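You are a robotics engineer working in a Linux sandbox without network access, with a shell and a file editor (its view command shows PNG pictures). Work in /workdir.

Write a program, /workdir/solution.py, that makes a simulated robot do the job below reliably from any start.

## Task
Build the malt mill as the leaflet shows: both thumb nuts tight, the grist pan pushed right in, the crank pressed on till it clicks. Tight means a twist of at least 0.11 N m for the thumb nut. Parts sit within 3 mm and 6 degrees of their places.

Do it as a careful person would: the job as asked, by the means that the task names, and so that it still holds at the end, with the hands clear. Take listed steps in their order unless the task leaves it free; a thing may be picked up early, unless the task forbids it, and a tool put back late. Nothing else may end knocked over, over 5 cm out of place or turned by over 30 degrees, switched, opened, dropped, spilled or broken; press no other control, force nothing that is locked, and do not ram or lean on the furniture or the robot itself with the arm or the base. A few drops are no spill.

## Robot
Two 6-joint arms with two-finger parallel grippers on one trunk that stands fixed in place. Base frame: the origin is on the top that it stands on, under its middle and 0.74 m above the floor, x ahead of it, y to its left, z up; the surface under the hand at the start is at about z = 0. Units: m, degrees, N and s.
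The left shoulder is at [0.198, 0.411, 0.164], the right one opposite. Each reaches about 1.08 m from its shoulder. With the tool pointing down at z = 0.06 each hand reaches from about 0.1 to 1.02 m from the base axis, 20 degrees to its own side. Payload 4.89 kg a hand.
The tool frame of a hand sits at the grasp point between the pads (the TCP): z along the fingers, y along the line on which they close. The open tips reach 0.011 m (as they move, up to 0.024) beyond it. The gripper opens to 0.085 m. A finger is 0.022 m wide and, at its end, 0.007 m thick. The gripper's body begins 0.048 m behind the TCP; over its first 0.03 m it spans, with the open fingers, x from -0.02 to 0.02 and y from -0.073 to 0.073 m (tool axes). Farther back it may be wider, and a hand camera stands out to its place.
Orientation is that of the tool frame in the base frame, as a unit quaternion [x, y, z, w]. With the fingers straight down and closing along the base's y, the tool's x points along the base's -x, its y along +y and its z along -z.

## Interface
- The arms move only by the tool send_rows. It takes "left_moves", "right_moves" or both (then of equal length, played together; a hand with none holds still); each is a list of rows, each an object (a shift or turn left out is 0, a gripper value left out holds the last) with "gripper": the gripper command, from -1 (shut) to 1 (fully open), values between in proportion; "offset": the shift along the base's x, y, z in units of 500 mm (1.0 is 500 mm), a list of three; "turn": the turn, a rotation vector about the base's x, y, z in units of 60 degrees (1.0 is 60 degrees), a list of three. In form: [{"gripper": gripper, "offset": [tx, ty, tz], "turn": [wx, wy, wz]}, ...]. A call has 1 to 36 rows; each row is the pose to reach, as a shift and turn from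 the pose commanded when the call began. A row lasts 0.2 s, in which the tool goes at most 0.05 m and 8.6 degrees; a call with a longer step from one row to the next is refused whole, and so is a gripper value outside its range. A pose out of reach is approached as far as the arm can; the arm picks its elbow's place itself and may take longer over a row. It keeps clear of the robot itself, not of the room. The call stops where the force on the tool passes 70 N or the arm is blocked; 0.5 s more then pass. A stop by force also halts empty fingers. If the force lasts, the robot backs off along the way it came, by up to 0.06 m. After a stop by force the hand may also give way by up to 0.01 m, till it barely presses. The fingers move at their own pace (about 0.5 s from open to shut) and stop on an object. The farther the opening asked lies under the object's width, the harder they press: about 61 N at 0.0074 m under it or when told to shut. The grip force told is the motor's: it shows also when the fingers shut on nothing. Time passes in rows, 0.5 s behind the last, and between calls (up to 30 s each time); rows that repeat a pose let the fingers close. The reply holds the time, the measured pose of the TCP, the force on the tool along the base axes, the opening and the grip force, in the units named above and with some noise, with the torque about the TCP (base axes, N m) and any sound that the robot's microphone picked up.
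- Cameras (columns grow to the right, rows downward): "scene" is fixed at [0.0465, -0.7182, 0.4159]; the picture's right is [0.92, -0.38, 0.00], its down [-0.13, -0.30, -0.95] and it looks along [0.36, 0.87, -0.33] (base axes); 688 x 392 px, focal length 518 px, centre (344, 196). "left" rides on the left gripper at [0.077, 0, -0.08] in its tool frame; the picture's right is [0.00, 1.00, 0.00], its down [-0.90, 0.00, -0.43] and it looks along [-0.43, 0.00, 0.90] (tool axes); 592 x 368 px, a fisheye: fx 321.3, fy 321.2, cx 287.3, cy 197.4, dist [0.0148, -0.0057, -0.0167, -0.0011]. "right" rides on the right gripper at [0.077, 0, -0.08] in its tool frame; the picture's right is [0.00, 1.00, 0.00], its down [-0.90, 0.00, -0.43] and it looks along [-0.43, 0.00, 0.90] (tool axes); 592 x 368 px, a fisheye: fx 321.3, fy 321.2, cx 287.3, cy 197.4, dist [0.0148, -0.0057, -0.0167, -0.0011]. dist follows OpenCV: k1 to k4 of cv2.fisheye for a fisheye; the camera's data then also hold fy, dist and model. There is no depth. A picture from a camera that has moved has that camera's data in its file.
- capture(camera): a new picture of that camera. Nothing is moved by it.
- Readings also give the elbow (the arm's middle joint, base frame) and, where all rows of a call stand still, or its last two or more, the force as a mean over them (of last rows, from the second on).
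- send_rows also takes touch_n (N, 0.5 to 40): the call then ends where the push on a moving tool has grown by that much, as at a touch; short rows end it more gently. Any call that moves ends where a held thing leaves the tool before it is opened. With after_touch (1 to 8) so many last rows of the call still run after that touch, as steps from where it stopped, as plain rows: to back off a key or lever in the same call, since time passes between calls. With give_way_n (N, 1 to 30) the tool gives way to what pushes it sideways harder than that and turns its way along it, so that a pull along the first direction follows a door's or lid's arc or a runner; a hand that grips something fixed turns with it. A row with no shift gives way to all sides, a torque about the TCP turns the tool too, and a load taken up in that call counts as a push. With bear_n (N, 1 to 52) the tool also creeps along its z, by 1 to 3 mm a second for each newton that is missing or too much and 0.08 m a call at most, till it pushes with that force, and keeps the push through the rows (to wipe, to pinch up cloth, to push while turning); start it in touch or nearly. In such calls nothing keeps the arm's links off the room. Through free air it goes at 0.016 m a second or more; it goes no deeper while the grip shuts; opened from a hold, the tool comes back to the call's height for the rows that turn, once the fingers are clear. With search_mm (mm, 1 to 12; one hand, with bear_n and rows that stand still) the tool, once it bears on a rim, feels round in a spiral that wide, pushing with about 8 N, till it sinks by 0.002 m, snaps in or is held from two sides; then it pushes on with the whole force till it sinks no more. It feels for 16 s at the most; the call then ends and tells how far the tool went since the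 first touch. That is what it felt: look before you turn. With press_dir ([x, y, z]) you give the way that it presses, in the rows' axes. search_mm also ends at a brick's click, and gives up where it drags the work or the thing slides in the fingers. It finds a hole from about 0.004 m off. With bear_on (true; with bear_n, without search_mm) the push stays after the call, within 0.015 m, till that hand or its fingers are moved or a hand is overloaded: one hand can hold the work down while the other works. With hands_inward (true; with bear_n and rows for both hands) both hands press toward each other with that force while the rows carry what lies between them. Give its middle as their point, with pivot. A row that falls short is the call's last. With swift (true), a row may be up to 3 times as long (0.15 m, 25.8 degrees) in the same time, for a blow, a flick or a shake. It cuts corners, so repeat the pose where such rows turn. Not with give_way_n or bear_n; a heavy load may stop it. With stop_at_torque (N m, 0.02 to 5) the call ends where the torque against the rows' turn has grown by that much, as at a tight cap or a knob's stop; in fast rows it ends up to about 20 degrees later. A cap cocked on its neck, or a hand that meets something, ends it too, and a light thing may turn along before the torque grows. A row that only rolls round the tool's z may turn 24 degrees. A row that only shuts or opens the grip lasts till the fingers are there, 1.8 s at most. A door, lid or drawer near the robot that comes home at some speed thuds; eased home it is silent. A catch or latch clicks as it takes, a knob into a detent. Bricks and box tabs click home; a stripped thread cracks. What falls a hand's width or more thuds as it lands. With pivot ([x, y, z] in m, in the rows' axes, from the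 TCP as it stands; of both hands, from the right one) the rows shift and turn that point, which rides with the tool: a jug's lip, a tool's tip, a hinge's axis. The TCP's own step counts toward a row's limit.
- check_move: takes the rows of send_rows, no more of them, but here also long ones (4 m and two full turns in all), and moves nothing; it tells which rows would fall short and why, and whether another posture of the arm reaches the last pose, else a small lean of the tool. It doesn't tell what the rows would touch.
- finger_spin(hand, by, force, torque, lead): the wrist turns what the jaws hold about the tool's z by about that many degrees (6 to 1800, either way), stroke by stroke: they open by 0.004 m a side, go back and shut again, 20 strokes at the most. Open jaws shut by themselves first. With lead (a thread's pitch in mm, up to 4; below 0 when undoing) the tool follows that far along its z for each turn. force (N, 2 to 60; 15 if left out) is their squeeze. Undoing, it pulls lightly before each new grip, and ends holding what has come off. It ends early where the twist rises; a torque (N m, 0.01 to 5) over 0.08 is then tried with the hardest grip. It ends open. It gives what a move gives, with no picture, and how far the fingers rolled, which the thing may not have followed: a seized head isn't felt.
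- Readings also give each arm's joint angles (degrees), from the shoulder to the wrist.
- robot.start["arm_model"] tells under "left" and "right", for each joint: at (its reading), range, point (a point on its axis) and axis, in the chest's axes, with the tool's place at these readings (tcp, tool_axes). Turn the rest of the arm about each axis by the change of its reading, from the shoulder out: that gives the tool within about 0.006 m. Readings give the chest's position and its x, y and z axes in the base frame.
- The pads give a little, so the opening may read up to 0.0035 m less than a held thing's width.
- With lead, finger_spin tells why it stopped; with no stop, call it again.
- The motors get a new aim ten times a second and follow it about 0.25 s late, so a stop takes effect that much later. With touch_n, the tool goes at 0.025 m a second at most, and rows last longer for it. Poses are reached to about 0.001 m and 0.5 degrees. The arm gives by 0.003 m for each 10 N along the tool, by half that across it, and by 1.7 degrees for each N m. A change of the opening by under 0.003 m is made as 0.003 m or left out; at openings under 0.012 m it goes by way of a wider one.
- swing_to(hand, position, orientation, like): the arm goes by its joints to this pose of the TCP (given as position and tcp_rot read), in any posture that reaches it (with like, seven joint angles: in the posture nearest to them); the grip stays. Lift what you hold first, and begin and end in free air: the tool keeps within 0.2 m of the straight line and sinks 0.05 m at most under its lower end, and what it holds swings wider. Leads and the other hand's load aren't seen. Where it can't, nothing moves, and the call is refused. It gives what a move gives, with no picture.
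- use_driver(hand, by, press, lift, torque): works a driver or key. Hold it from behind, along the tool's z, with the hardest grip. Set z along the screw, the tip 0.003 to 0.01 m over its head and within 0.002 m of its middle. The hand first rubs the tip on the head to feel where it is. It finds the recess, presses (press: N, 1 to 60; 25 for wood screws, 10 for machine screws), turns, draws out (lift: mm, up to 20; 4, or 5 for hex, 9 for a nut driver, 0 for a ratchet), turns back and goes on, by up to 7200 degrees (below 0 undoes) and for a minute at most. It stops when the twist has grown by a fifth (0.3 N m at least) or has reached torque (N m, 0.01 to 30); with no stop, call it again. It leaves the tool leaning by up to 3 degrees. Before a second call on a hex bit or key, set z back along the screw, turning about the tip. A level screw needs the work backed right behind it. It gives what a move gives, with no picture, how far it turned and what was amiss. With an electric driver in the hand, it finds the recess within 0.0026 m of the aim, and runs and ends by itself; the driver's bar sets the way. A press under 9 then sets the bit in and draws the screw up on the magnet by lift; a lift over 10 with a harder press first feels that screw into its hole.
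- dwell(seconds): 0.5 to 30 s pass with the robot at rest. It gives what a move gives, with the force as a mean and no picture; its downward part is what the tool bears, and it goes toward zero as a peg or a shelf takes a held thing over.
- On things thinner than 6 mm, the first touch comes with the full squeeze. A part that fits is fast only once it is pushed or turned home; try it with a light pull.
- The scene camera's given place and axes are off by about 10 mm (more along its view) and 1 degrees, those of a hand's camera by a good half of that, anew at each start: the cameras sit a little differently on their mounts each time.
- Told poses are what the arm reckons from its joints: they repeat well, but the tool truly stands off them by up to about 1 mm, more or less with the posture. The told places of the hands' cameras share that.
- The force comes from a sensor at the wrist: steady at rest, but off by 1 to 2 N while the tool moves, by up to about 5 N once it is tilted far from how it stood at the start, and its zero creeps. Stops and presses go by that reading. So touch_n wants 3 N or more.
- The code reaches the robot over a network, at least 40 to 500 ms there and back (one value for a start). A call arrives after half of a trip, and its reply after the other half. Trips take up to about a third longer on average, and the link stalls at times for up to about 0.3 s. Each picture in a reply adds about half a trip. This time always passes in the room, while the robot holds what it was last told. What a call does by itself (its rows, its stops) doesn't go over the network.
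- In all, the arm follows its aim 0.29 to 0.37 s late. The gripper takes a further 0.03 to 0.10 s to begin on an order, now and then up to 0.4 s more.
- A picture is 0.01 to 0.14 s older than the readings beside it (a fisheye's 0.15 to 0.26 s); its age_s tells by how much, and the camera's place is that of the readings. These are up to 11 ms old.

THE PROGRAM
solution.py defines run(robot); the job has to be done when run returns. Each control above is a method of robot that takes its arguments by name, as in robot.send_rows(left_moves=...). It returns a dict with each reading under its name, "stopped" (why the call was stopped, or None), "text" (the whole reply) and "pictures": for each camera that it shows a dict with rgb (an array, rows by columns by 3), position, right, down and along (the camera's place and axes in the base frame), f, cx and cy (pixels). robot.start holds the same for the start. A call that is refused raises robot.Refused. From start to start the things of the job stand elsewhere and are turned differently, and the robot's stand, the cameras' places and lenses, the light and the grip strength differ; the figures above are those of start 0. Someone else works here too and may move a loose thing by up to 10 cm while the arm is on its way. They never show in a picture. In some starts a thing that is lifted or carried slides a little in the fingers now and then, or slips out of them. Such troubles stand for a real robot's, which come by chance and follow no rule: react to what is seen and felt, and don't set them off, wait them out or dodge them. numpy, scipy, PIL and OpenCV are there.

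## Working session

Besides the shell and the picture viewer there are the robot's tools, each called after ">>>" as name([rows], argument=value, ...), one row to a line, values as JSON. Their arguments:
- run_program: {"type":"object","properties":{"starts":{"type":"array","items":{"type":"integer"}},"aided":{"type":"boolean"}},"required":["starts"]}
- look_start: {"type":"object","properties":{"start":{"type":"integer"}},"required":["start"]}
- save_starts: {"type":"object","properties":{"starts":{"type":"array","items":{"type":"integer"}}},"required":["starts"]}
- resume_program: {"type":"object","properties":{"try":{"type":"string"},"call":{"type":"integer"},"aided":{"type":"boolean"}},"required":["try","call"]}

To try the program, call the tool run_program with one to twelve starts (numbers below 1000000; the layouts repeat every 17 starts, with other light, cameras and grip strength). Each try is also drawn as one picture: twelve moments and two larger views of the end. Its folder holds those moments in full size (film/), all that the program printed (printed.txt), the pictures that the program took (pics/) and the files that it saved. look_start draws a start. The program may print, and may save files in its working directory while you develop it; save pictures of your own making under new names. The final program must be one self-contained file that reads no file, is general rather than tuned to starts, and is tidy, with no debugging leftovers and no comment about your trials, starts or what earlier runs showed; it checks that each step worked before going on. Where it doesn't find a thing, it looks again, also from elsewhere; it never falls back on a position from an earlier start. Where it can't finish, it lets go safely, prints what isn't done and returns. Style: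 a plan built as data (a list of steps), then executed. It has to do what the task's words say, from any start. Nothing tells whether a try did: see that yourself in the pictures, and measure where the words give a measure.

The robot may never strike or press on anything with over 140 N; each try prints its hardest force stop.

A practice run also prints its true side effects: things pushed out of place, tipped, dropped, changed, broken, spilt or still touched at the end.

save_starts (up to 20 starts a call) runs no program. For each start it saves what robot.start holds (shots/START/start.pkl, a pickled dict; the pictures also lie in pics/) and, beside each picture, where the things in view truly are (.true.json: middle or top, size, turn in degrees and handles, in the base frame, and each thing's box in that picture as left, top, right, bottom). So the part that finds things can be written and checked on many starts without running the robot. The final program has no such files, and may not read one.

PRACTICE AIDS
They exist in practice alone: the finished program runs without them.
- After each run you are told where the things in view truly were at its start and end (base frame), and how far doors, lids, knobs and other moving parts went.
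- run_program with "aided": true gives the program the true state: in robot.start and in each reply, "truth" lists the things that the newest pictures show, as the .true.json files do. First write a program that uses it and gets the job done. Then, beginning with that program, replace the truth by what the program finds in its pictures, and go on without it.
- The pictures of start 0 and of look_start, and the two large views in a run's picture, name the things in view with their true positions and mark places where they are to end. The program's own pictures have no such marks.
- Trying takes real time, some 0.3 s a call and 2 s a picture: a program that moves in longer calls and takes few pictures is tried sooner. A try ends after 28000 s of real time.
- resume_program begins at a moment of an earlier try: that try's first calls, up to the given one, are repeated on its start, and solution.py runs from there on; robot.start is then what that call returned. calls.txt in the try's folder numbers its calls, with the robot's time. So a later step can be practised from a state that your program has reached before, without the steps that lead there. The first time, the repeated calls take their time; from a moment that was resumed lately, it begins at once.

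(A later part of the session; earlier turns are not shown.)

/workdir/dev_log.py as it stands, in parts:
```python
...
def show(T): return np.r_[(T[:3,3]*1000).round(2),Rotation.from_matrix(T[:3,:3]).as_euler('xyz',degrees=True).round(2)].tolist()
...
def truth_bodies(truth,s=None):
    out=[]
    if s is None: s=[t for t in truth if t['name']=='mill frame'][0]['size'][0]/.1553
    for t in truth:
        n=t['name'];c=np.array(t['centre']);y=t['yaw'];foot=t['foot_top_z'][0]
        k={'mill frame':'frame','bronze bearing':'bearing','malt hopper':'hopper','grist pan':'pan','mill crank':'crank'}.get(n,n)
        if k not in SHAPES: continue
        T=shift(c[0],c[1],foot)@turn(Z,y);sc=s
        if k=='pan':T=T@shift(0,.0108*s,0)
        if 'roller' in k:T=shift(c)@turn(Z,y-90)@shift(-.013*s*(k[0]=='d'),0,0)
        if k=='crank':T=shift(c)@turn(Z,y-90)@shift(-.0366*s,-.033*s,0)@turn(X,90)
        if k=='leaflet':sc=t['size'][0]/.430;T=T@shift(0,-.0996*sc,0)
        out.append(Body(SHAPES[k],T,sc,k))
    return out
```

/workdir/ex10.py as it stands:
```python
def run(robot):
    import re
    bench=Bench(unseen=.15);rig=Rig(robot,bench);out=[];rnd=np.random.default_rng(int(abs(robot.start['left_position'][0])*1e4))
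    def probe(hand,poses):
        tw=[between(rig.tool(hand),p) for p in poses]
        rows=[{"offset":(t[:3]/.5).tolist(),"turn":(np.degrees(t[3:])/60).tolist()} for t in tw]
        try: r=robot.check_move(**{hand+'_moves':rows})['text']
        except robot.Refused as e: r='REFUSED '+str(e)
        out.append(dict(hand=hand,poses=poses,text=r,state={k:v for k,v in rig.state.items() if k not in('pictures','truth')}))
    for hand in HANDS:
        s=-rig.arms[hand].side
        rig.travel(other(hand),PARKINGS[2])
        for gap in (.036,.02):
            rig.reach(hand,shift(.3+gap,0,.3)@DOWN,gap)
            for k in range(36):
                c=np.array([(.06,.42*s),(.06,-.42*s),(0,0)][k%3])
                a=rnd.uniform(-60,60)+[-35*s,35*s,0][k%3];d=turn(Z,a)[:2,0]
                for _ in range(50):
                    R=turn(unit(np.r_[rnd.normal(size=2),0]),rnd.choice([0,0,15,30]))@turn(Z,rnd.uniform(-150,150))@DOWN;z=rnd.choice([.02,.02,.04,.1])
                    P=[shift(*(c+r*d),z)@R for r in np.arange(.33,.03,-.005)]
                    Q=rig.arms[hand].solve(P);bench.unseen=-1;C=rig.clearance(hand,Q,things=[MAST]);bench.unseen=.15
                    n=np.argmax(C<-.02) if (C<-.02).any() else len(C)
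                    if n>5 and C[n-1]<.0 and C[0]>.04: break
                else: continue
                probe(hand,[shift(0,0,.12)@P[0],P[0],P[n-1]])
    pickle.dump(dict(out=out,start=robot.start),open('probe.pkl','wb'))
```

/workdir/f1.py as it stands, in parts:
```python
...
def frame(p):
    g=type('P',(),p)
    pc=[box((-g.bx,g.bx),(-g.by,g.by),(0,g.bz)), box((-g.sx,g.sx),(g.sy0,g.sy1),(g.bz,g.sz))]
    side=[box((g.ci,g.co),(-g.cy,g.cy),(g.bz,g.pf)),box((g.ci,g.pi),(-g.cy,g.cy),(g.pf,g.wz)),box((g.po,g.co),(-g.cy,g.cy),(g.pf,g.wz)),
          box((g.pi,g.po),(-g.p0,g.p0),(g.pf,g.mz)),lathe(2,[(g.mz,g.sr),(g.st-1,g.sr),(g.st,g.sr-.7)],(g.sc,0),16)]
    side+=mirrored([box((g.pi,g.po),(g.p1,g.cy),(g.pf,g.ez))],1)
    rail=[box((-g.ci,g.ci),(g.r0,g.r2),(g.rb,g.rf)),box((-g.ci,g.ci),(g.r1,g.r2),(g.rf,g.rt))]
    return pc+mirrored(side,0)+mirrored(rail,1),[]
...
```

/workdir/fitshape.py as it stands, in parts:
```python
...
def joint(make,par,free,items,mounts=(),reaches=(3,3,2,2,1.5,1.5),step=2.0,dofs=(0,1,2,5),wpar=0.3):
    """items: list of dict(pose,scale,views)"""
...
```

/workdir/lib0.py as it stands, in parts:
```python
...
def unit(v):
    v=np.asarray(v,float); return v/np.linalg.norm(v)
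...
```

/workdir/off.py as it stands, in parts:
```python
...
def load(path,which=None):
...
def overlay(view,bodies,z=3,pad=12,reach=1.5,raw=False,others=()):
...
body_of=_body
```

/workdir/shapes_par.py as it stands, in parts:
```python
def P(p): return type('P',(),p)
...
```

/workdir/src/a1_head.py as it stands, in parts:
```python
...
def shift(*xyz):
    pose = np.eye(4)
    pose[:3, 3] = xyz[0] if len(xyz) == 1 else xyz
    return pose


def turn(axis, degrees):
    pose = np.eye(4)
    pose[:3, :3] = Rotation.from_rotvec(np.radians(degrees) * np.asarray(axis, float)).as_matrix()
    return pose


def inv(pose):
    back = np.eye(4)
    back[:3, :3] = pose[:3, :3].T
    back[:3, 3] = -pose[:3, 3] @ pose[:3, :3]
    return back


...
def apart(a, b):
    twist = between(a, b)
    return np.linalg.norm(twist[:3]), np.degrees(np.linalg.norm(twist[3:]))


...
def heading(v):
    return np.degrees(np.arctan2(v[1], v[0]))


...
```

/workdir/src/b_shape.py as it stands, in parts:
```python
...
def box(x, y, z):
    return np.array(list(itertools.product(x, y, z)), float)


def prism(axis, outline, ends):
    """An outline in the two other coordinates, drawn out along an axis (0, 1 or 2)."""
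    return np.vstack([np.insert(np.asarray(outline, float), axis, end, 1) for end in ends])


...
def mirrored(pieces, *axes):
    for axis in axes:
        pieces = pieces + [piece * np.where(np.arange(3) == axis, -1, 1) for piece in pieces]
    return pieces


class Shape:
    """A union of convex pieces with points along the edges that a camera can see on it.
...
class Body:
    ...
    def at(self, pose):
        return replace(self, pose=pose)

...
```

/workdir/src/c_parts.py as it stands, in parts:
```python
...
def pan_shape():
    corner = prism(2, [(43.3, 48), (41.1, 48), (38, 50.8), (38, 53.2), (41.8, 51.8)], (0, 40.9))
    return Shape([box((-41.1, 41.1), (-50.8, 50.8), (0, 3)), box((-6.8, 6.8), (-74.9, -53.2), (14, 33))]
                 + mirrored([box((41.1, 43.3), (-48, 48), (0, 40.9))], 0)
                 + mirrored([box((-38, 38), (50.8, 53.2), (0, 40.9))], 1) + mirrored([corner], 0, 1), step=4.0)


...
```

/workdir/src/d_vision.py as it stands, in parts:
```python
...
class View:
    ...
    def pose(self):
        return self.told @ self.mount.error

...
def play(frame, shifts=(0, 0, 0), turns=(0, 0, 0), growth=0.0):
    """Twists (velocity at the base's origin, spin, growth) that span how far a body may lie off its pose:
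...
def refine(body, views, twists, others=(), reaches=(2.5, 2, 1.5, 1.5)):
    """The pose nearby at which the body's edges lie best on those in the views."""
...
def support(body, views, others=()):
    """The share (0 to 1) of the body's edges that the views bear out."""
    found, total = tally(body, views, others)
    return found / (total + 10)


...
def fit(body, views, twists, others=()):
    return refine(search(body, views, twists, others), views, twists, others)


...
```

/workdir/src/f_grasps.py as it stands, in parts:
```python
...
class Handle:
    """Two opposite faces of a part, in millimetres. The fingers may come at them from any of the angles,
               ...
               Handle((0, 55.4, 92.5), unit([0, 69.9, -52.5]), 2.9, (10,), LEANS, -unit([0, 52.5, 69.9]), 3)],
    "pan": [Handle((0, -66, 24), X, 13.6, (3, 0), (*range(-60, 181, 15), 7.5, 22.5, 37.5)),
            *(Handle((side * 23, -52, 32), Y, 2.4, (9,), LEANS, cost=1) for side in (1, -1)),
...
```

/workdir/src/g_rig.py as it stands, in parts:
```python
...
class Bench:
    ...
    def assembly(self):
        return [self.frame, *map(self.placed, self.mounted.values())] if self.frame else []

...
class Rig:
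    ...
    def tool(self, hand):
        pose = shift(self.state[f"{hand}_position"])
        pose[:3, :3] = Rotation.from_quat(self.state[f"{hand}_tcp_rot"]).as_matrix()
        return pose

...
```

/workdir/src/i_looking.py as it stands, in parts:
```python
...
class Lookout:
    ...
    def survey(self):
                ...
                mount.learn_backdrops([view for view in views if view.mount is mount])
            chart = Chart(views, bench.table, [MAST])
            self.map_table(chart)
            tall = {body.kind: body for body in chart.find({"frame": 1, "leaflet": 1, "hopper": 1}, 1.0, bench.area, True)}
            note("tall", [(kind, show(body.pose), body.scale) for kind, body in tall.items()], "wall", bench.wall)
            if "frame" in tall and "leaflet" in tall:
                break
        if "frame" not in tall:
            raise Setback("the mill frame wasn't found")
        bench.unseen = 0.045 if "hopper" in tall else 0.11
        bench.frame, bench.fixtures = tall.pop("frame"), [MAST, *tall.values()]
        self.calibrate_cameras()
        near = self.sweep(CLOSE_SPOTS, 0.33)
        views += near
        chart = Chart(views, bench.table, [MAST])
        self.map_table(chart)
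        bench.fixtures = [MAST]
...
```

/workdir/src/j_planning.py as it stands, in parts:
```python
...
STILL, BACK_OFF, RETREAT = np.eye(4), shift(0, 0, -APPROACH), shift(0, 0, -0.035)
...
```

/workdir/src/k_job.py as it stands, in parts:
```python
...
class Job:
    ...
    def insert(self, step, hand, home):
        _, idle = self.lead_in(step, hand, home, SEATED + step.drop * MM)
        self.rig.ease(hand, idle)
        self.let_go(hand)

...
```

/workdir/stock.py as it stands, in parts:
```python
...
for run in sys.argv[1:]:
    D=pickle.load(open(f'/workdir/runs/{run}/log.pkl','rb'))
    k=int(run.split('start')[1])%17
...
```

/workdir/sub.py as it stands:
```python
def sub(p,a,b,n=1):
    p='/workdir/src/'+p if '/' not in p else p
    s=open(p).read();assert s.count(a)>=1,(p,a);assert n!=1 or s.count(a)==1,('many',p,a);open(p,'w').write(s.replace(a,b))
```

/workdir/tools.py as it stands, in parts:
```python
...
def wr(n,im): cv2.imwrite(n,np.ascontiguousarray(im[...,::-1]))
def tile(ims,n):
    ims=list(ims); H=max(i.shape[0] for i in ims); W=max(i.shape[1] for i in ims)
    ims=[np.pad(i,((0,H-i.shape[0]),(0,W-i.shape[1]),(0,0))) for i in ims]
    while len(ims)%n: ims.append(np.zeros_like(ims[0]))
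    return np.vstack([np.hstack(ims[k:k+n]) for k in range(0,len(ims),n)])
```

View /tmp/o.png

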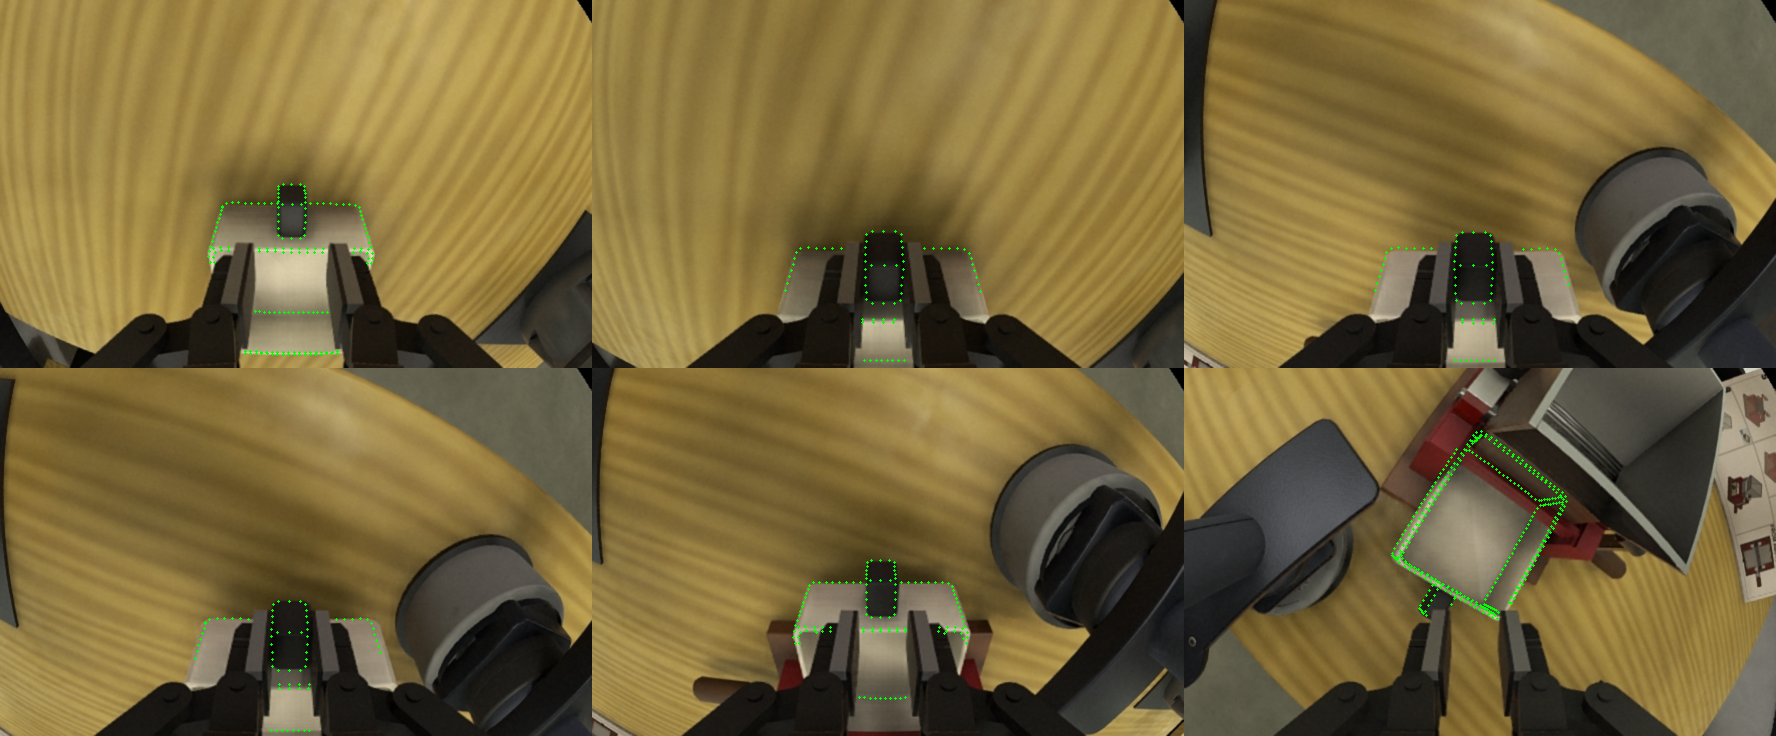

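```bash
cd /workdir && cat > /tmp/a.py <<'E'
import sys;sys.path.insert(0,'/workdir')
from off import *
D,rig,V=load('014_start3',range(204,216))
ims=[]
pan=body_of(D['check'][32]['loose'][0])
pan=body_of(V[206].e['job']['loose'][0])
for i in (204,205,206,207):
    ims.append(overlay(V[i],[pan],z=600,raw=True));
for i in (204,205,206,207):
    ims.append(overlay(V[i],[pan],z=600));
ims=[cv2.copyMakeBorder(im,0,max(0,600-im.shape[0]),0,max(0,600-im.shape[1]),0)[:600,:600] for im in ims]
wr('/tmp/o.png',tile([ims[k] for k in (0,2,3,4,6,7)],3))
E
python3 /tmp/a.py
```

```text
(no output)
```

View /tmp/o.png

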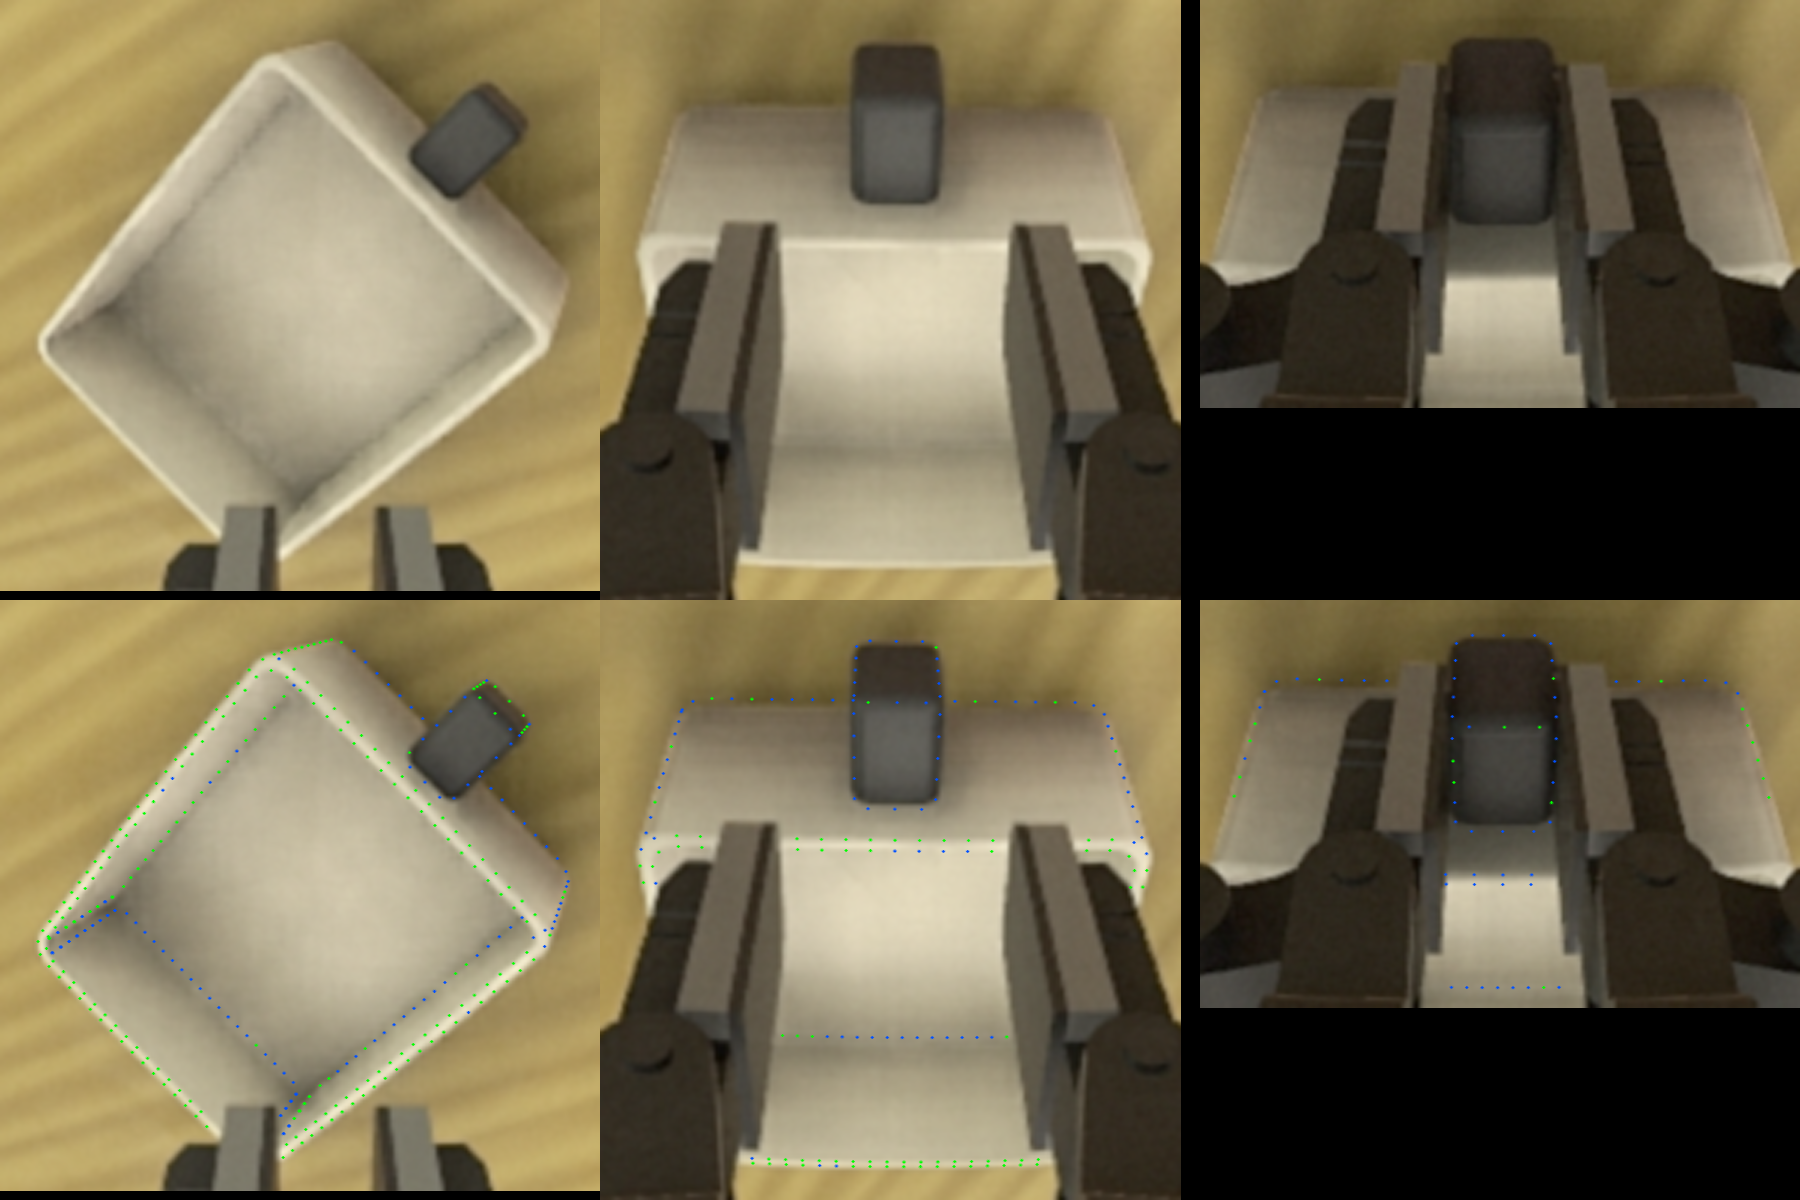

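```bash
cd /workdir && ls runs | tr '\n' ' '; cat > slides.py <<'E'
import sys;sys.path.insert(0,'/workdir')
from off import *
N={'mill frame':'frame','bronze bearing':'bearing','malt hopper':'hopper','grist pan':'pan','mill crank':'crank'}
for run in sys.argv[1:]:
    D=pickle.load(open(f'runs/{run}/log.pkl','rb'));out=[]
    for i,e in enumerate(D['log']):
        for h,x in e['job']['held'].items():
            if x is None: continue
            T=shift(e['state'][h+'_position']);T[:3,:3]=Rotation.from_quat(e['state'][h+'_tcp_rot']).as_matrix()
            b=body_of(x);b=b.at(T@b.pose)
            ts=[t for t in e['truth'] or [] if N.get(t['name'],t['name'])==b.kind]
            if not ts: continue
            t=min(ts,key=lambda t:np.linalg.norm(t['centre']-b.middle))
            out.append(f"{i}{b.kind[:3]}{((t['centre']-b.middle)@T[:3,:3]*1e3).round(1).tolist()}".replace(' ',''))
    print(run,' '.join(out))
E
python3 slides.py 014_start3 014_start7 014_start0
```

```text
002_start4 003_start4 005_start4 006_start22 006_start27 006_start32 006_start4 006_start7 006_start9 007_start22 007_start4 008_start4 009_start15 009_start21 009_start32 009_start4 010_start15 011_start3 012_start14 012_start3 012_start7 012_start9 013_start0 013_start3 013_start4 013_start7 014_start0 014_start3 014_start7 015_start0 016_start0 014_start3 68bea[0.3,0.2,-0.1] 69bea[0.4,0.3,-0.4] 75bea[0.3,-0.8,-0.2] 76bea[0.3,-0.4,-0.5] 82bea[0.3,-0.3,1.6] 83bea[1.8,0.7,-1.8] 89bea[-0.5,-0.1,-0.1] 90bea[-0.6,-0.6,0.1] 96idl[-0.1,-0.2,0.1] 97idl[-0.2,-0.6,0.4] 103dri[-0.7,-0.6,0.4] 104dri[-0.5,-0.5,0.0] 110kee[0.1,-0.6,-0.1] 111kee[-0.5,-0.6,-0.6] 148kee[0.1,-0.6,0.0] 153kee[-0.0,-0.7,0.2] 154kee[-0.3,-0.5,-0.3] 160thu[0.3,0.7,-0.4] 161thu[0.6,0.5,0.1] 167thu[-0.2,0.2,-0.3] 168thu[-0.2,0.1,-0.6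] 181cra[0.2,-1.3,0.4] 186cra[-0.2,0.1,-0.0] 187cra[-1.0,0.0,-0.4] 188cra[-1.0,0.1,-0.3] 201hop[-4.2,-0.2,7.9] 202hop[-0.1,0.7,0.1] 208pan[0.7,-0.0,0.4] 209pan[4.5,0.3,-3.6]
014_start7 38bea[0.2,0.1,-0.4] 43bea[0.4,-0.0,-0.3] 53bea[-0.3,0.2,-0.3] 54bea[-0.6,-0.4,-0.1] 60bea[-0.7,-0.1,-0.8] 61bea[-0.3,-0.7,-0.4] 67bea[0.4,-0.2,-0.5] 68bea[0.3,-0.1,-0.4] 74bea[0.2,0.0,0.1] 75bea[-0.3,0.6,-0.5] 81idl[-0.0,0.5,-0.0] 82idl[-0.2,-0.4,0.1] 88dri[-0.3,0.3,0.3] 89dri[-0.1,-0.3,-0.1] 95kee[0.2,-0.4,-0.3] 96kee[-0.4,-0.4,-0.7] 102kee[-0.4,-0.4,-0.5] 103kee[-0.1,-0.3,-0.4] 115thu[-0.9,0.5,0.3] 116thu[-0.2,0.2,-0.1]
014_start0 
```

```bash
cd /workdir && sed -n 1,60p fitshape.py | cut -c1-200; grep -n "def pan" -A12 shapes_par.py | cut -c1-200
```

```text
from off import *
exec(open('/workdir/shapes_par.py').read())
def joint(make,par,free,items,mounts=(),reaches=(3,3,2,2,1.5,1.5),step=2.0,dofs=(0,1,2,5),wpar=0.3):
    """items: list of dict(pose,scale,views)"""
    for reach in reaches:
        dV=[];shs={}
        def mk_(it):
            key=it.get('extra',None)
            if key not in shs:
                ex={} if key is None else dict(extra=key)
                pc,mk=make({**par,**ex}); sh=Shape(pc,mk,step);dV=[]
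                for k in free:
                    p2={**par,**ex};p2[k]+=0.01; pc2,mk2=make(p2)
                    dV.append((np.vstack(list(pc2)+[o for o,_ in mk2])*MM-sh.corners)/0.01)
                shs[key]=sh,dV
            return shs[key]
        n=len(free)+7*len(items)+6*len(mounts); H=np.zeros((n,n));g=np.zeros(n);rs=[];ws=[]
        for i,it in enumerate(items):
            sh,dV=mk_(it);b=it['body']=Body(sh,it['pose'],it['scale'])
            for v in it['views']:
                e=Outline(b,v,it.get('others',()))
                if not len(e.index): continue
                o,c=e.nearest(reach); w=trust(o,c,reach)*e.weight
                pull=np.einsum('ikj,ij->ik',e.slope,e.across)
                def motion(org): l=e.points-org;return np.c_[pull,np.cross(l,pull),(l*pull).sum(1)]
                J=np.zeros((len(o),n)); ia,ib=sh.ends[0][e.index],sh.ends[1][e.index]; s=sh.share[e.index]
                for k,d in enumerate(dV):
                    J[:,k]=np.einsum('ij,ij->i',(d[ia]*(1-s)+d[ib]*s)@b.pose[:3,:3].T*b.scale,pull)
                m=motion(b.pose[:3,3]); k0=len(free)+7*i
                for d in it.get('dofs',dofs): J[:,k0+d]=m[:,d]
                for j,mo in enumerate(mounts):
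                    if v.mount is mo:
                        m=motion(v.pose[:3,3]);R=v.pose[:3,:3];k0=len(free)+7*len(items)+6*j
                        J[:,k0:k0+3]=-m[:,:3]@R;J[:,k0+3:k0+6]=-m[:,3:6]@R
                H+=J.T@(J*w[:,None]);g+=J.T@(w*o);rs.append(o);ws.append(w)
        H+=np.diag([wpar]*len(free)+([1e3]*3+[10]*3+[10])*len(items)+([1e3]*3+[10]*3)*len(mounts))
        x=np.linalg.solve(H,g)
        for k,f in enumerate(free):par[f]+=x[k]
        for i,it in enumerate(items):
            t=x[len(free)+7*i:][:7];it['pose']=nudge(it['pose'],t);it['scale']*=1+t[6]
        for j,mo in enumerate(mounts):
            t=x[len(free)+7*len(items)+6*j:][:6];mo.error=mo.error@nudge(np.eye(4),t)
        r=np.concatenate(rs);w=np.concatenate(ws)
    sd=np.sqrt(np.diag(np.linalg.inv(H)))
    print('rms %.3f support %.2f'%(np.sqrt((w*r*r).sum()/w.sum()),w.mean()),{k:(round(float(par[k]),2) if sd[i]<.5 else '%.1f?'%par[k]) for i,k in enumerate(free)})
30:def pan(p):
31-    g=P(p)
32-    pc=[box((-g.x,g.x),(-g.y,g.y),(0,g.f)),box((-g.kx,g.kx),(-g.ke,-g.y),(g.k0,g.k1))]
33-    return pc+mirrored([box((g.xi,g.x),(-g.y+g.c,g.y-g.c),(g.f,g.h))],0)+mirrored([box((-g.x+g.c,g.x-g.c),(g.yi,g.y),(g.f,g.h))],1),[]
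```

```bash
cd /workdir && cat > /tmp/a.py <<'E'
import sys;sys.path.insert(0,'/workdir')
from fitshape import *
D,rig,V=load('014_start3',range(204,222))
pan_=body_of(V[206].e['job']['loose'][0]);b=rig.bench
def make(p):
    g=P(p)
    corner = prism(2, [(g.x, g.y-5.2), (g.xi, g.y-5.2), (g.x-5.3, g.yi), (g.x-5.3, g.y), (g.x-1.5, g.y-1.4)], (g.b, g.h))
    return ([box((-g.xi,g.xi),(-g.yi,g.yi),(0,g.f)),box((-g.kx,g.kx),(-g.ke,-g.y),(g.k0,g.k1))]+mirrored([box((g.xi,g.x),(-g.y+5.2,g.y-5.2),(g.b,g.h))],0)+mirrored([box((-g.x+5.3,g.x-5.3),(g.yi,g.y),(g.b,g.h))],1)+mirrored([corner],0,1)),[]
par=dict(x=43.3,xi=41.1,y=53.2,yi=50.8,b=0.8,h=40.9,f=3,kx=7.1,ke=74.9,k0=14,k1=33)
p2=body_of(D['check'][33]['loose'][0]).pose
p2=shift(p2[0,3],p2[1,3],b.table+.0175*b.frame.scale)@turn(Z,heading(p2[:3,0]))
items=[dict(pose=pan_.pose,scale=pan_.scale,views=V[204:207]),dict(pose=pan_.pose,scale=pan_.scale,views=V[207:208]),dict(pose=p2,scale=pan_.scale,views=V[210:216],others=b.assembly())]
joint(make,par,list(par),items)
for it in items: print(show(it['pose']),[round(support(it['body'],[v],it.get('others',())),2) for v in it['views']])
E
python3 /tmp/a.py
```

```text
rms 0.285 support 0.33 {'x': 43.5, 'xi': 41.15, 'y': 53.22, 'yi': 50.9, 'b': '0.3?', 'h': '41.1?', 'f': '2.4?', 'kx': 7.4, 'ke': 75.75, 'k0': '15.6?', 'k1': '32.2?'}
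[400.66, 457.32, -3.84, 0.0, 0.0, 18.74] [np.float64(0.53), np.float64(0.55), np.float64(0.36)]
[400.05, 456.62, -2.7, 0.0, 0.0, 19.46] [np.float64(0.2)]
[128.22, -81.1, 14.16, 0.0, 0.0, -68.14] [np.float64(0.27), np.float64(0.32), np.float64(0.41), np.float64(0.44), np.float64(0.49), np.float64(0.46)]
```

```bash
cd /workdir && sed -i "s/b=0.8,h=40.9,f=3,kx=7.1,ke=74.9,k0=14,k1=33/b=2.5,h=41,f=2.2,kx=7.4,ke=75.7,k0=15.5,k1=32.3/; s/^joint(make,par,list(par),items)/joint(make,par,list(par),items,reaches=(4,4,3,3,2,2,1.5))/" /tmp/a.py && cat >> /tmp/a.py <<'E'
ims=[overlay(V[206],[items[0]['body']],z=800),overlay(V[207],[items[1]['body']],z=800)]
ims=[cv2.copyMakeBorder(im,0,max(0,800-im.shape[0]),0,max(0,800-im.shape[1]),0)[:500,:800] for im in ims]
wr('/tmp/o.png',tile(ims,2))
E
python3 /tmp/a.py
```

```text
rms 0.280 support 0.32 {'x': 43.54, 'xi': 41.16, 'y': 53.18, 'yi': 50.86, 'b': '1.7?', 'h': '40.7?', 'f': '1.1?', 'kx': 7.53, 'ke': 75.63, 'k0': '15.9?', 'k1': '31.4?'}
[400.72, 457.27, -3.33, 0.0, 0.0, 18.72] [np.float64(0.49), np.float64(0.52), np.float64(0.35)]
[401.51, 455.65, -1.45, 0.0, 0.0, 18.68] [np.float64(0.27)]
[128.27, -81.1, 14.56, 0.0, 0.0, -68.18] [np.float64(0.19), np.float64(0.3), np.float64(0.38), np.float64(0.48), np.float64(0.5), np.float64(0.47)]
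```

View /tmp/o.png

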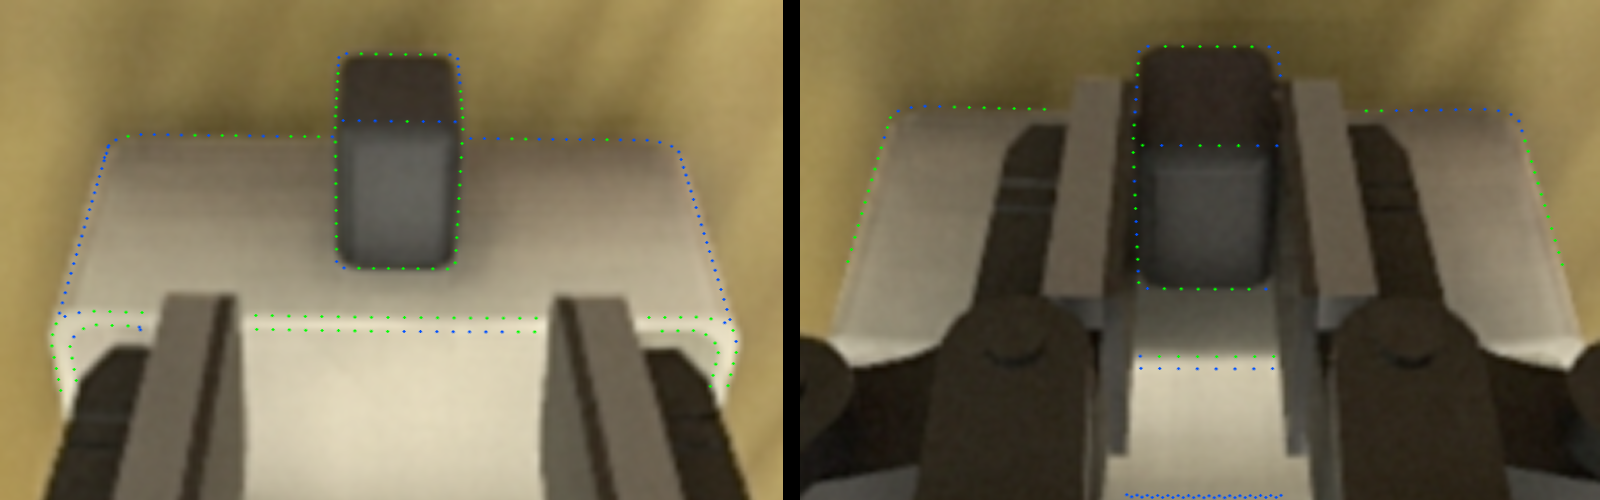

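```bash
cd /workdir && cat > /tmp/e.py <<'E'
from sub import sub
sub('c_parts.py','''    corner = prism(2, [(43.3, 48), (41.1, 48), (38, 50.8), (38, 53.2), (41.8, 51.8)], (0, 40.9))
    return Shape([box((-41.1, 41.1), (-50.8, 50.8), (0, 3)), box((-6.8, 6.8), (-74.9, -53.2), (14, 33))]
                 + mirrored([box((41.1, 43.3), (-48, 48), (0, 40.9))], 0)
                 + mirrored([box((-38, 38), (50.8, 53.2), (0, 40.9))], 1) + mirrored([corner], 0, 1), step=4.0)''',
'''    wall = (1.5, 40.9)
    corner = prism(2, [(43.5, 48), (41.1, 48), (38, 50.8), (38, 53.2), (42, 51.8)], wall)
    return Shape([box((-41.1, 41.1), (-50.8, 50.8), (0, 2)), box((-7.5, 7.5), (-75.6, -53.2), (15.8, 31.8))]
                 + mirrored([box((41.1, 43.5), (-48, 48), wall)], 0)
                 + mirrored([box((-38, 38), (50.8, 53.2), wall)], 1) + mirrored([corner], 0, 1), step=4.0)''')
sub('f_grasps.py','Handle((0, -66, 24), X, 13.6,','Handle((0, -66, 24), X, 15,')
E
cp /tmp/e.py e_.py; python3 e_.py; cat > slides2.py <<'E'
import sys;sys.path.insert(0,'/workdir')
from off import *
N={'mill frame':'frame','bronze bearing':'bearing','malt hopper':'hopper','grist pan':'pan','mill crank':'crank'}
def free(body,view,wide=1):
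    y=view.tool[:3,1];z=unit(-Z+y*y[2]);F=view.tool.copy();F[:3,:3]=np.c_[np.cross(y,z),y,z]
    return fit(body,[view],wide*play(F,(1.5,0.3,6),(0.3,12,0.3)))
for run in sys.argv[1:]:
    D=pickle.load(open(f'runs/{run}/log.pkl','rb'))
    idx=[i for i,e in enumerate(D['log']) if e['job']['held'][e['cam']]]
    D,rig,V=load(run,set(idx)|{i-1 for i in idx})
    for i in idx:
        v=V[i];e=v.e
        if i-1 not in idx:
            held=body_of(e['job']['held'][v.hand]);r=V[i-1]
            g=free(held.at(r.tool@held.pose),r,.5);ghost=g.at(inv(r.tool)@g.pose);s0=support(g,[r])
        b=held.at(v.tool@held.pose);g=ghost.at(v.tool@ghost.pose)
        ts=[t for t in e['truth'] or [] if N.get(t['name'],t['name'])==b.kind]
        t=min(ts,key=lambda t:np.linalg.norm(t['centre']-b.middle))
        still=refine(g,[v],play(v.tool,(.2,.2,.2),(.3,.3,.3)));sl=free(g,v);d=sl.pose@inv(g.pose)
        f=lambda x:(x@v.tool[:3,:3]*1e3).round(1).tolist()
        print(i,b.kind[:4],'true',f(t['centre']-b.middle),'est',f(b.at(d@b.pose).middle-b.middle),'rot %.1f'%apart(d,STILL)[1],'%.2f %.2f ratio %.2f'%(s0,support(still,[v]),support(sl,[v])/support(still,[v])))
E
python3 slides2.py 014_start3 014_start7 | sed 's/, /,/g'
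```

```text
68 bear true [0.3,0.1,-0.0] est [0.2,-0.0,-0.2] rot 0.3 0.61 0.57 ratio 1.00
69 bear true [-0.1,0.2,-0.4] est [0.0,-0.0,-0.1] rot 0.3 0.61 0.53 ratio 1.02
75 bear true [0.0,-1.0,-0.3] est [0.2,0.1,-0.2] rot 0.6 0.56 0.47 ratio 0.97
76 bear true [0.1,-0.3,-0.4] est [-0.1,0.1,0.1] rot 0.6 0.56 0.55 ratio 0.98
82 bear true [0.3,-0.2,1.5] est [-0.5,0.2,2.0] rot 1.1 0.36 0.20 ratio 2.22
83 bear true [0.3,0.8,1.4] est [-0.7,-0.1,2.2] rot 1.0 0.36 0.27 ratio 2.01
89 bear true [-0.4,-0.3,0.1] est [-0.2,-0.1,0.2] rot 0.4 0.54 0.51 ratio 1.02
90 bear true [-0.5,-0.4,-0.2] est [0.1,0.1,-0.2] rot 0.7 0.54 0.57 ratio 1.01
96 idle true [-0.1,-0.0,0.2] est [0.3,-0.3,-0.2] rot 0.4 0.25 0.35 ratio 1.07
97 idle true [-0.2,-0.7,0.1] est [-0.3,-0.4,0.7] rot 0.6 0.25 0.32 ratio 1.05
103 driv true [-0.9,-0.9,0.8] est [-0.0,0.0,-0.1] rot 0.3 0.36 0.34 ratio 1.01
104 driv true [-0.4,-0.5,0.1] est [-0.1,-0.0,-0.0] rot 0.4 0.36 0.32 ratio 1.04
110 keep true [0.4,-0.5,-0.3] est [0.6,-0.0,-1.0] rot 1.4 0.65 0.54 ratio 1.19
111 keep true [-0.6,-0.4,-0.7] est [1.1,0.0,-1.6] rot 1.8 0.65 0.53 ratio 1.15
148 keep true [0.0,-0.4,-0.1] est [0.5,-0.0,-0.3] rot 3.1 0.40 0.43 ratio 1.47
153 keep true [-0.4,-0.7,-0.0] est [0.2,-0.1,-0.3] rot 0.4 0.55 0.65 ratio 1.02
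154 keep true [-0.5,-0.6,-0.4] est [0.7,-0.1,-0.9] rot 0.8 0.55 0.67 ratio 1.06
160 thum true [0.3,0.4,-0.4] est [-0.5,0.1,0.6] rot 1.0 0.43 0.47 ratio 1.03
161 thum true [0.4,0.6,0.0] est [-0.3,-0.0,0.4] rot 1.0 0.43 0.45 ratio 1.01
167 thum true [-0.4,0.3,-0.7] est [-0.5,0.1,0.5] rot 0.3 0.50 0.45 ratio 0.97
168 thum true [-0.4,-0.1,-0.5] est [-0.4,-0.0,0.4] rot 0.3 0.50 0.42 ratio 0.95
181 cran true [0.1,-1.3,0.5] est [0.3,-0.3,-0.3] rot 0.8 0.43 0.38 ratio 0.92
186 cran true [-0.5,0.2,0.1] est [1.6,-0.2,2.6] rot 4.5 0.36 0.55 ratio 1.19
187 cran true [-1.0,-0.2,-0.1] est [1.7,-0.2,2.2] rot 3.8 0.36 0.53 ratio 1.23
188 cran true [-1.0,-0.1,-0.1] est [1.8,-0.2,2.0] rot 3.5 0.36 0.53 ratio 1.22
201 hopp true [-4.3,-0.4,7.7] est [-4.4,-0.8,8.0] rot 6.2 0.55 0.19 ratio 2.63
202 hopp true [-4.2,-0.4,8.1] est [-4.6,-0.7,7.6] rot 6.6 0.55 0.17 ratio 3.29
208 pan true [0.2,-0.2,0.5] est [1.0,0.8,-1.1] rot 0.4 0.22 0.31 ratio 1.31
209 pan true [-0.2,0.1,-0.4] est [1.4,0.6,-1.5] rot 0.5 0.22 0.28 ratio 1.48
38 bear true [0.0,0.1,-0.2] est [-0.2,-0.0,0.3] rot 0.3 0.42 0.56 ratio 1.00
43 bear true [0.5,0.1,-0.4] est [-0.4,-0.2,0.6] rot 0.3 0.50 0.52 ratio 1.09
53 bear true [-0.6,0.2,-0.2] est [0.2,0.3,-0.1] rot 0.6 0.48 0.46 ratio 1.13
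54 bear true [-0.5,-0.4,0.0] est [-0.1,0.3,0.2] rot 0.4 0.48 0.52 ratio 0.98
60 bear true [-0.9,-0.5,-0.6] est [0.2,-0.0,0.1] rot 1.1 0.48 0.50 ratio 1.12
61 bear true [-0.5,-0.6,-0.5] est [-0.6,-0.1,1.0] rot 0.4 0.48 0.53 ratio 1.03
67 bear true [0.4,-0.3,-0.5] est [-0.9,0.1,0.9] rot 0.3 0.43 0.47 ratio 1.10
68 bear true [0.1,-0.3,-0.3] est [2.4,-0.1,-0.0] rot 5.7 0.43 0.41 ratio 1.01
74 bear true [-0.0,-0.1,-0.3] est [-0.1,-0.0,0.1] rot 0.3 0.47 0.55 ratio 1.00
75 bear true [-0.3,0.4,-0.6] est [5.9,-0.1,-5.2] rot 6.4 0.47 0.47 ratio 0.59
81 idle true [-0.3,0.5,0.0] est [0.1,-0.1,0.0] rot 0.3 0.26 0.34 ratio 1.02
82 idle true [-0.1,-0.4,0.0] est [0.1,-0.0,0.0] rot 0.4 0.26 0.39 ratio 1.03
88 driv true [-0.3,0.1,0.4] est [0.1,0.1,0.0] rot 0.2 0.30 0.40 ratio 1.02
89 driv true [0.1,-0.4,0.3] est [-0.2,0.1,0.4] rot 0.4 0.30 0.34 ratio 0.90
95 keep true [0.2,-0.4,-0.4] est [0.4,-0.1,-0.5] rot 0.7 0.65 0.57 ratio 0.99
96 keep true [-0.6,-0.3,-0.6] est [0.6,-0.0,-0.8] rot 0.7 0.65 0.61 ratio 1.01
102 keep true [-0.8,-0.2,-0.5] est [0.3,0.0,-0.4] rot 0.4 0.68 0.62 ratio 1.01
103 keep true [-0.5,-0.3,-0.4] est [0.2,-0.0,-0.3] rot 0.4 0.68 0.65 ratio 1.00
115 thum true [-0.9,0.4,0.3] est [-0.2,-0.0,0.2] rot 3.1 0.41 0.40 ratio 1.11
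116 thum true [-0.5,0.1,-0.4] est [-0.4,-0.1,0.3] rot 2.4 0.41 0.38 ratio 1.13
```

```bash
cd /workdir && sed 's/g=free(held.at(r.tool@held.pose),r,.5)/g=held.at(r.tool@held.pose)/' slides2.py > /tmp/s3.py && python3 /tmp/s3.py 014_start3 014_start7 | sed 's/, /,/g' | awk '$NF>1.14'
```

```text
82 bear true [0.3,-0.2,1.5] est [-1.3,0.2,3.3] rot 0.7 0.28 0.21 ratio 2.17
83 bear true [0.3,0.8,1.4] est [-0.9,0.0,2.7] rot 0.5 0.28 0.25 ratio 2.16
89 bear true [-0.4,-0.3,0.1] est [-1.1,0.1,1.0] rot 0.4 0.44 0.44 ratio 1.19
90 bear true [-0.5,-0.4,-0.2] est [-1.0,0.1,0.9] rot 0.6 0.44 0.48 ratio 1.20
148 keep true [0.0,-0.4,-0.1] est [-0.5,0.2,0.6] rot 0.7 0.45 0.56 ratio 1.15
153 keep true [-0.4,-0.7,-0.0] est [-0.2,-0.2,0.3] rot 1.0 0.46 0.53 ratio 1.23
154 keep true [-0.5,-0.6,-0.4] est [0.3,-0.2,-0.3] rot 0.6 0.46 0.57 ratio 1.24
201 hopp true [-4.3,-0.4,7.7] est [-4.4,-0.8,7.9] rot 6.5 0.48 0.17 ratio 2.99
202 hopp true [-4.2,-0.4,8.1] est [-4.5,-0.7,7.5] rot 6.9 0.48 0.15 ratio 3.64
208 pan true [0.2,-0.2,0.5] est [1.1,0.8,-2.4] rot 1.2 0.18 0.22 ratio 1.97
209 pan true [-0.2,0.1,-0.4] est [1.2,0.8,-2.4] rot 1.3 0.18 0.25 ratio 1.71
38 bear true [0.0,0.1,-0.2] est [-1.2,-0.2,1.2] rot 0.3 0.32 0.44 ratio 1.29
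43 bear true [0.5,0.1,-0.4] est [-1.1,0.1,1.5] rot 0.3 0.41 0.45 ratio 1.23
53 bear true [-0.6,0.2,-0.2] est [-1.0,-0.1,1.1] rot 0.6 0.37 0.40 ratio 1.20
54 bear true [-0.5,-0.4,0.0] est [-1.2,0.1,1.3] rot 0.5 0.37 0.39 ratio 1.40
61 bear true [-0.5,-0.6,-0.5] est [-1.7,-0.2,1.5] rot 0.4 0.26 0.39 ratio 1.39
67 bear true [0.4,-0.3,-0.5] est [-1.6,0.1,1.5] rot 0.5 0.36 0.41 ratio 1.25
74 bear true [-0.0,-0.1,-0.3] est [-1.1,0.0,1.2] rot 0.5 0.36 0.46 ratio 1.22
95 keep true [0.2,-0.4,-0.4] est [0.7,0.0,-1.2] rot 0.2 0.53 0.47 ratio 1.20
96 keep true [-0.6,-0.3,-0.6] est [0.8,0.0,-1.4] rot 0.1 0.53 0.48 ratio 1.29
102 keep true [-0.8,-0.2,-0.5] est [0.7,-0.0,-1.5] rot 0.3 0.55 0.48 ratio 1.29
103 keep true [-0.5,-0.3,-0.4] est [0.7,0.0,-1.5] rot 0.3 0.55 0.52 ratio 1.24
```

```bash
cd /workdir && grep -h "out of reach" runs/014_start*/trace.txt | cut -c1-420 | awk 'NR<=3 || NR%9==0' | head -9; grep -n "fell short" runs/014_start7/trace.txt | head -3
```

```text
93 t283.1  {'left_moves': 11} [429.6, 581.1, 366.6] F[1.2, 0.1, -0.2] gap85.2 g0.1 {'left hand out of reach, approached as far as the arm can': 'row 7 (row 7: the arm would meet the other arm; short by 0.006 m and 1.0 degrees)'}
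94 t284.5  {'left_moves': 4, 'touch_n': 10} [429.8, 580.2, 376.8] F[-0.6, -0.3, -0.1] gap85.2 g0.0 {'left hand out of reach, approached as far as the arm can': 'row 2 (row 2: the arm would meet the other arm; short by 0.01 m and 0.0 degrees)'}
95 t285.4  {'left_moves': 4, 'touch_n': 10} [429.6, 580.3, 377.8] F[-0.2, -0.4, -0.2] gap85.2 g0.0 {'left hand out of reach, approached as far as the arm can': 'row 1 (row 1: the arm would meet the other arm; short by 0.009 m and 0.0 degrees)'}
101 t290.9  {'left_moves': 4, 'touch_n': 10} [429.6, 580.4, 377.8] F[-0.3, -0.6, -0.1] gap85.2 g0.1 {'left hand out of reach, approached as far as the arm can': 'row 1 (row 1: the arm would meet the other arm; short by 0.01 m and 0.0 degrees)'}
407 t1196.6  {'left_moves': 8, 'touch_n': 7} [41.8, -288.1, 61.8] F[-0.4, 0.3, -0.1] gap36.1 g0.1 {'left hand out of reach, approached as far as the arm can': "row 1 (row 1: the arm would meet the robot's body; short by 0.004 m and 0.0 degrees)"}
456 t1298.5  {'left_moves': 3} [40.5, -287.9, 61.4] F[-0.1, 0.3, 0.0] gap36.1 g0.0 {'left hand out of reach, approached as far as the arm can': "row 3 (row 3: the arm would meet the robot's body; short by 0.004 m and 0.0 degrees)"}
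926:   # SETBACK the left arm didn't get through: it fell short
941:   # SETBACK the left arm didn't get through: it fell short
997:   # SETBACK the left arm didn't get through: it fell short
```

```bash
cd /workdir && sed -n '918,946p' runs/014_start7/trace.txt | cut -c1-330 | sed "s/'left hand out of reach, approached as far as the arm can'/OOR/"
```

```text
341 t931.3  {'left_moves': 36} [481.8, -8.3, 340.6] F[-0.5, 0.2, -0.5] gap36.3 g0.1
342 t935.3  {'left_moves': 16} [152.6, -290.8, 72.4] F[-0.4, 0.7, -0.8] gap36.3 g0.1
343 capture left [107]
   # seen [-0.12,0.43,0.0,0.0,0.0,0.0] 0.514 0.9940000176429749
344 t937.1  {'left_moves': 3} [153.0, -291.0, 57.4] F[-0.6, 0.8, -0.5] gap36.3 g0.1
345 t939.2  {'left_moves': 8, 'touch_n': 7} [152.7, -291.7, 37.7] F[-0.5, 0.4, -0.3] gap36.3 g0.0 {OOR: "row 6 (row 6: the arm would meet the robot's body; short by 0.007 m and 0.0 degrees)"}
346 t940.2  {'left_moves': 1} [152.7, -291.7, 37.8] F[-0.8, 0.4, -0.1] gap36.3 g0.0
347 t942.2  {'left_moves': 6} [152.5, -291.3, 87.5] F[-0.6, 0.7, -0.9] gap36.3 g0.1
   # SETBACK the left arm didn't get through: it fell short
   # == left thumb nut cp14 call 347 real 688
348 t944.9  {'left_moves': 4} [168.0, -300.1, 84.0] F[-0.8, 0.5, -0.3] gap36.3 g0.1
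349 capture left [108]
350 t951.2  {'left_moves': 25} [181.2, -272.4, 78.2] F[0.4, 0.0, -1.0] gap36.3 g0.0
351 capture left [109]
   # inspected thumb nut [152.35,-291.16,-7.11,0.0,0.0,179.66] moved [0.0,178.089] [0.614, 0.614] 0.9829999804496765
   # transfer thumb nut left left thumb nut 1.72 tilt 0.0 0.0
352 t958.4  {'left_moves': 26} [151.8, -291.1, 72.3] F[-0.6, 0.4, -0.4] gap36.3 g0.2
353 capture left [110]
   # seen [-0.21,-0.16,0.0,0.0,0.0,0.0] 0.533 0.9929999709129333
354 t960.2  {'left_moves': 3} [152.2, -291.5, 57.2] F[-0.4, 0.6, -0.3] gap36.3 g0.1
355 t962.0  {'left_moves': 7, 'touch_n': 7} [152.4, -290.5, 37.3] F[-0.6, 0.7, -0.1] gap36.3 g0.1 {OOR: "row 5 (row 5: the arm would meet the robot's body; short by 0.005 m and 0.0 degrees)"}
356 t963.1  {'left_moves': 1} [152.4, -290.6, 37.4] F[-0.6, 0.6, -0.2] gap36.3 g0.1
357 t965.1  {'left_moves': 6} [152.4, -291.3, 87.6] F[-0.1, 0.2, -0.3] gap36.3 g0.1
   # SETBACK the left arm didn't get through: it fell short
   # == left thumb nut cp15 call 357 real 701
358 t967.8  {'left_moves': 4} [167.9, -300.3, 82.8] F[-0.3, 0.3, -0.6] gap36.3 g0.1
359 capture left [111]
360 t974.8  {'left_moves': 28} [180.3, -272.7, 78.7] F[0.2, 0.0, -0.8] gap36.3 g0.0
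361 capture left [112]
```

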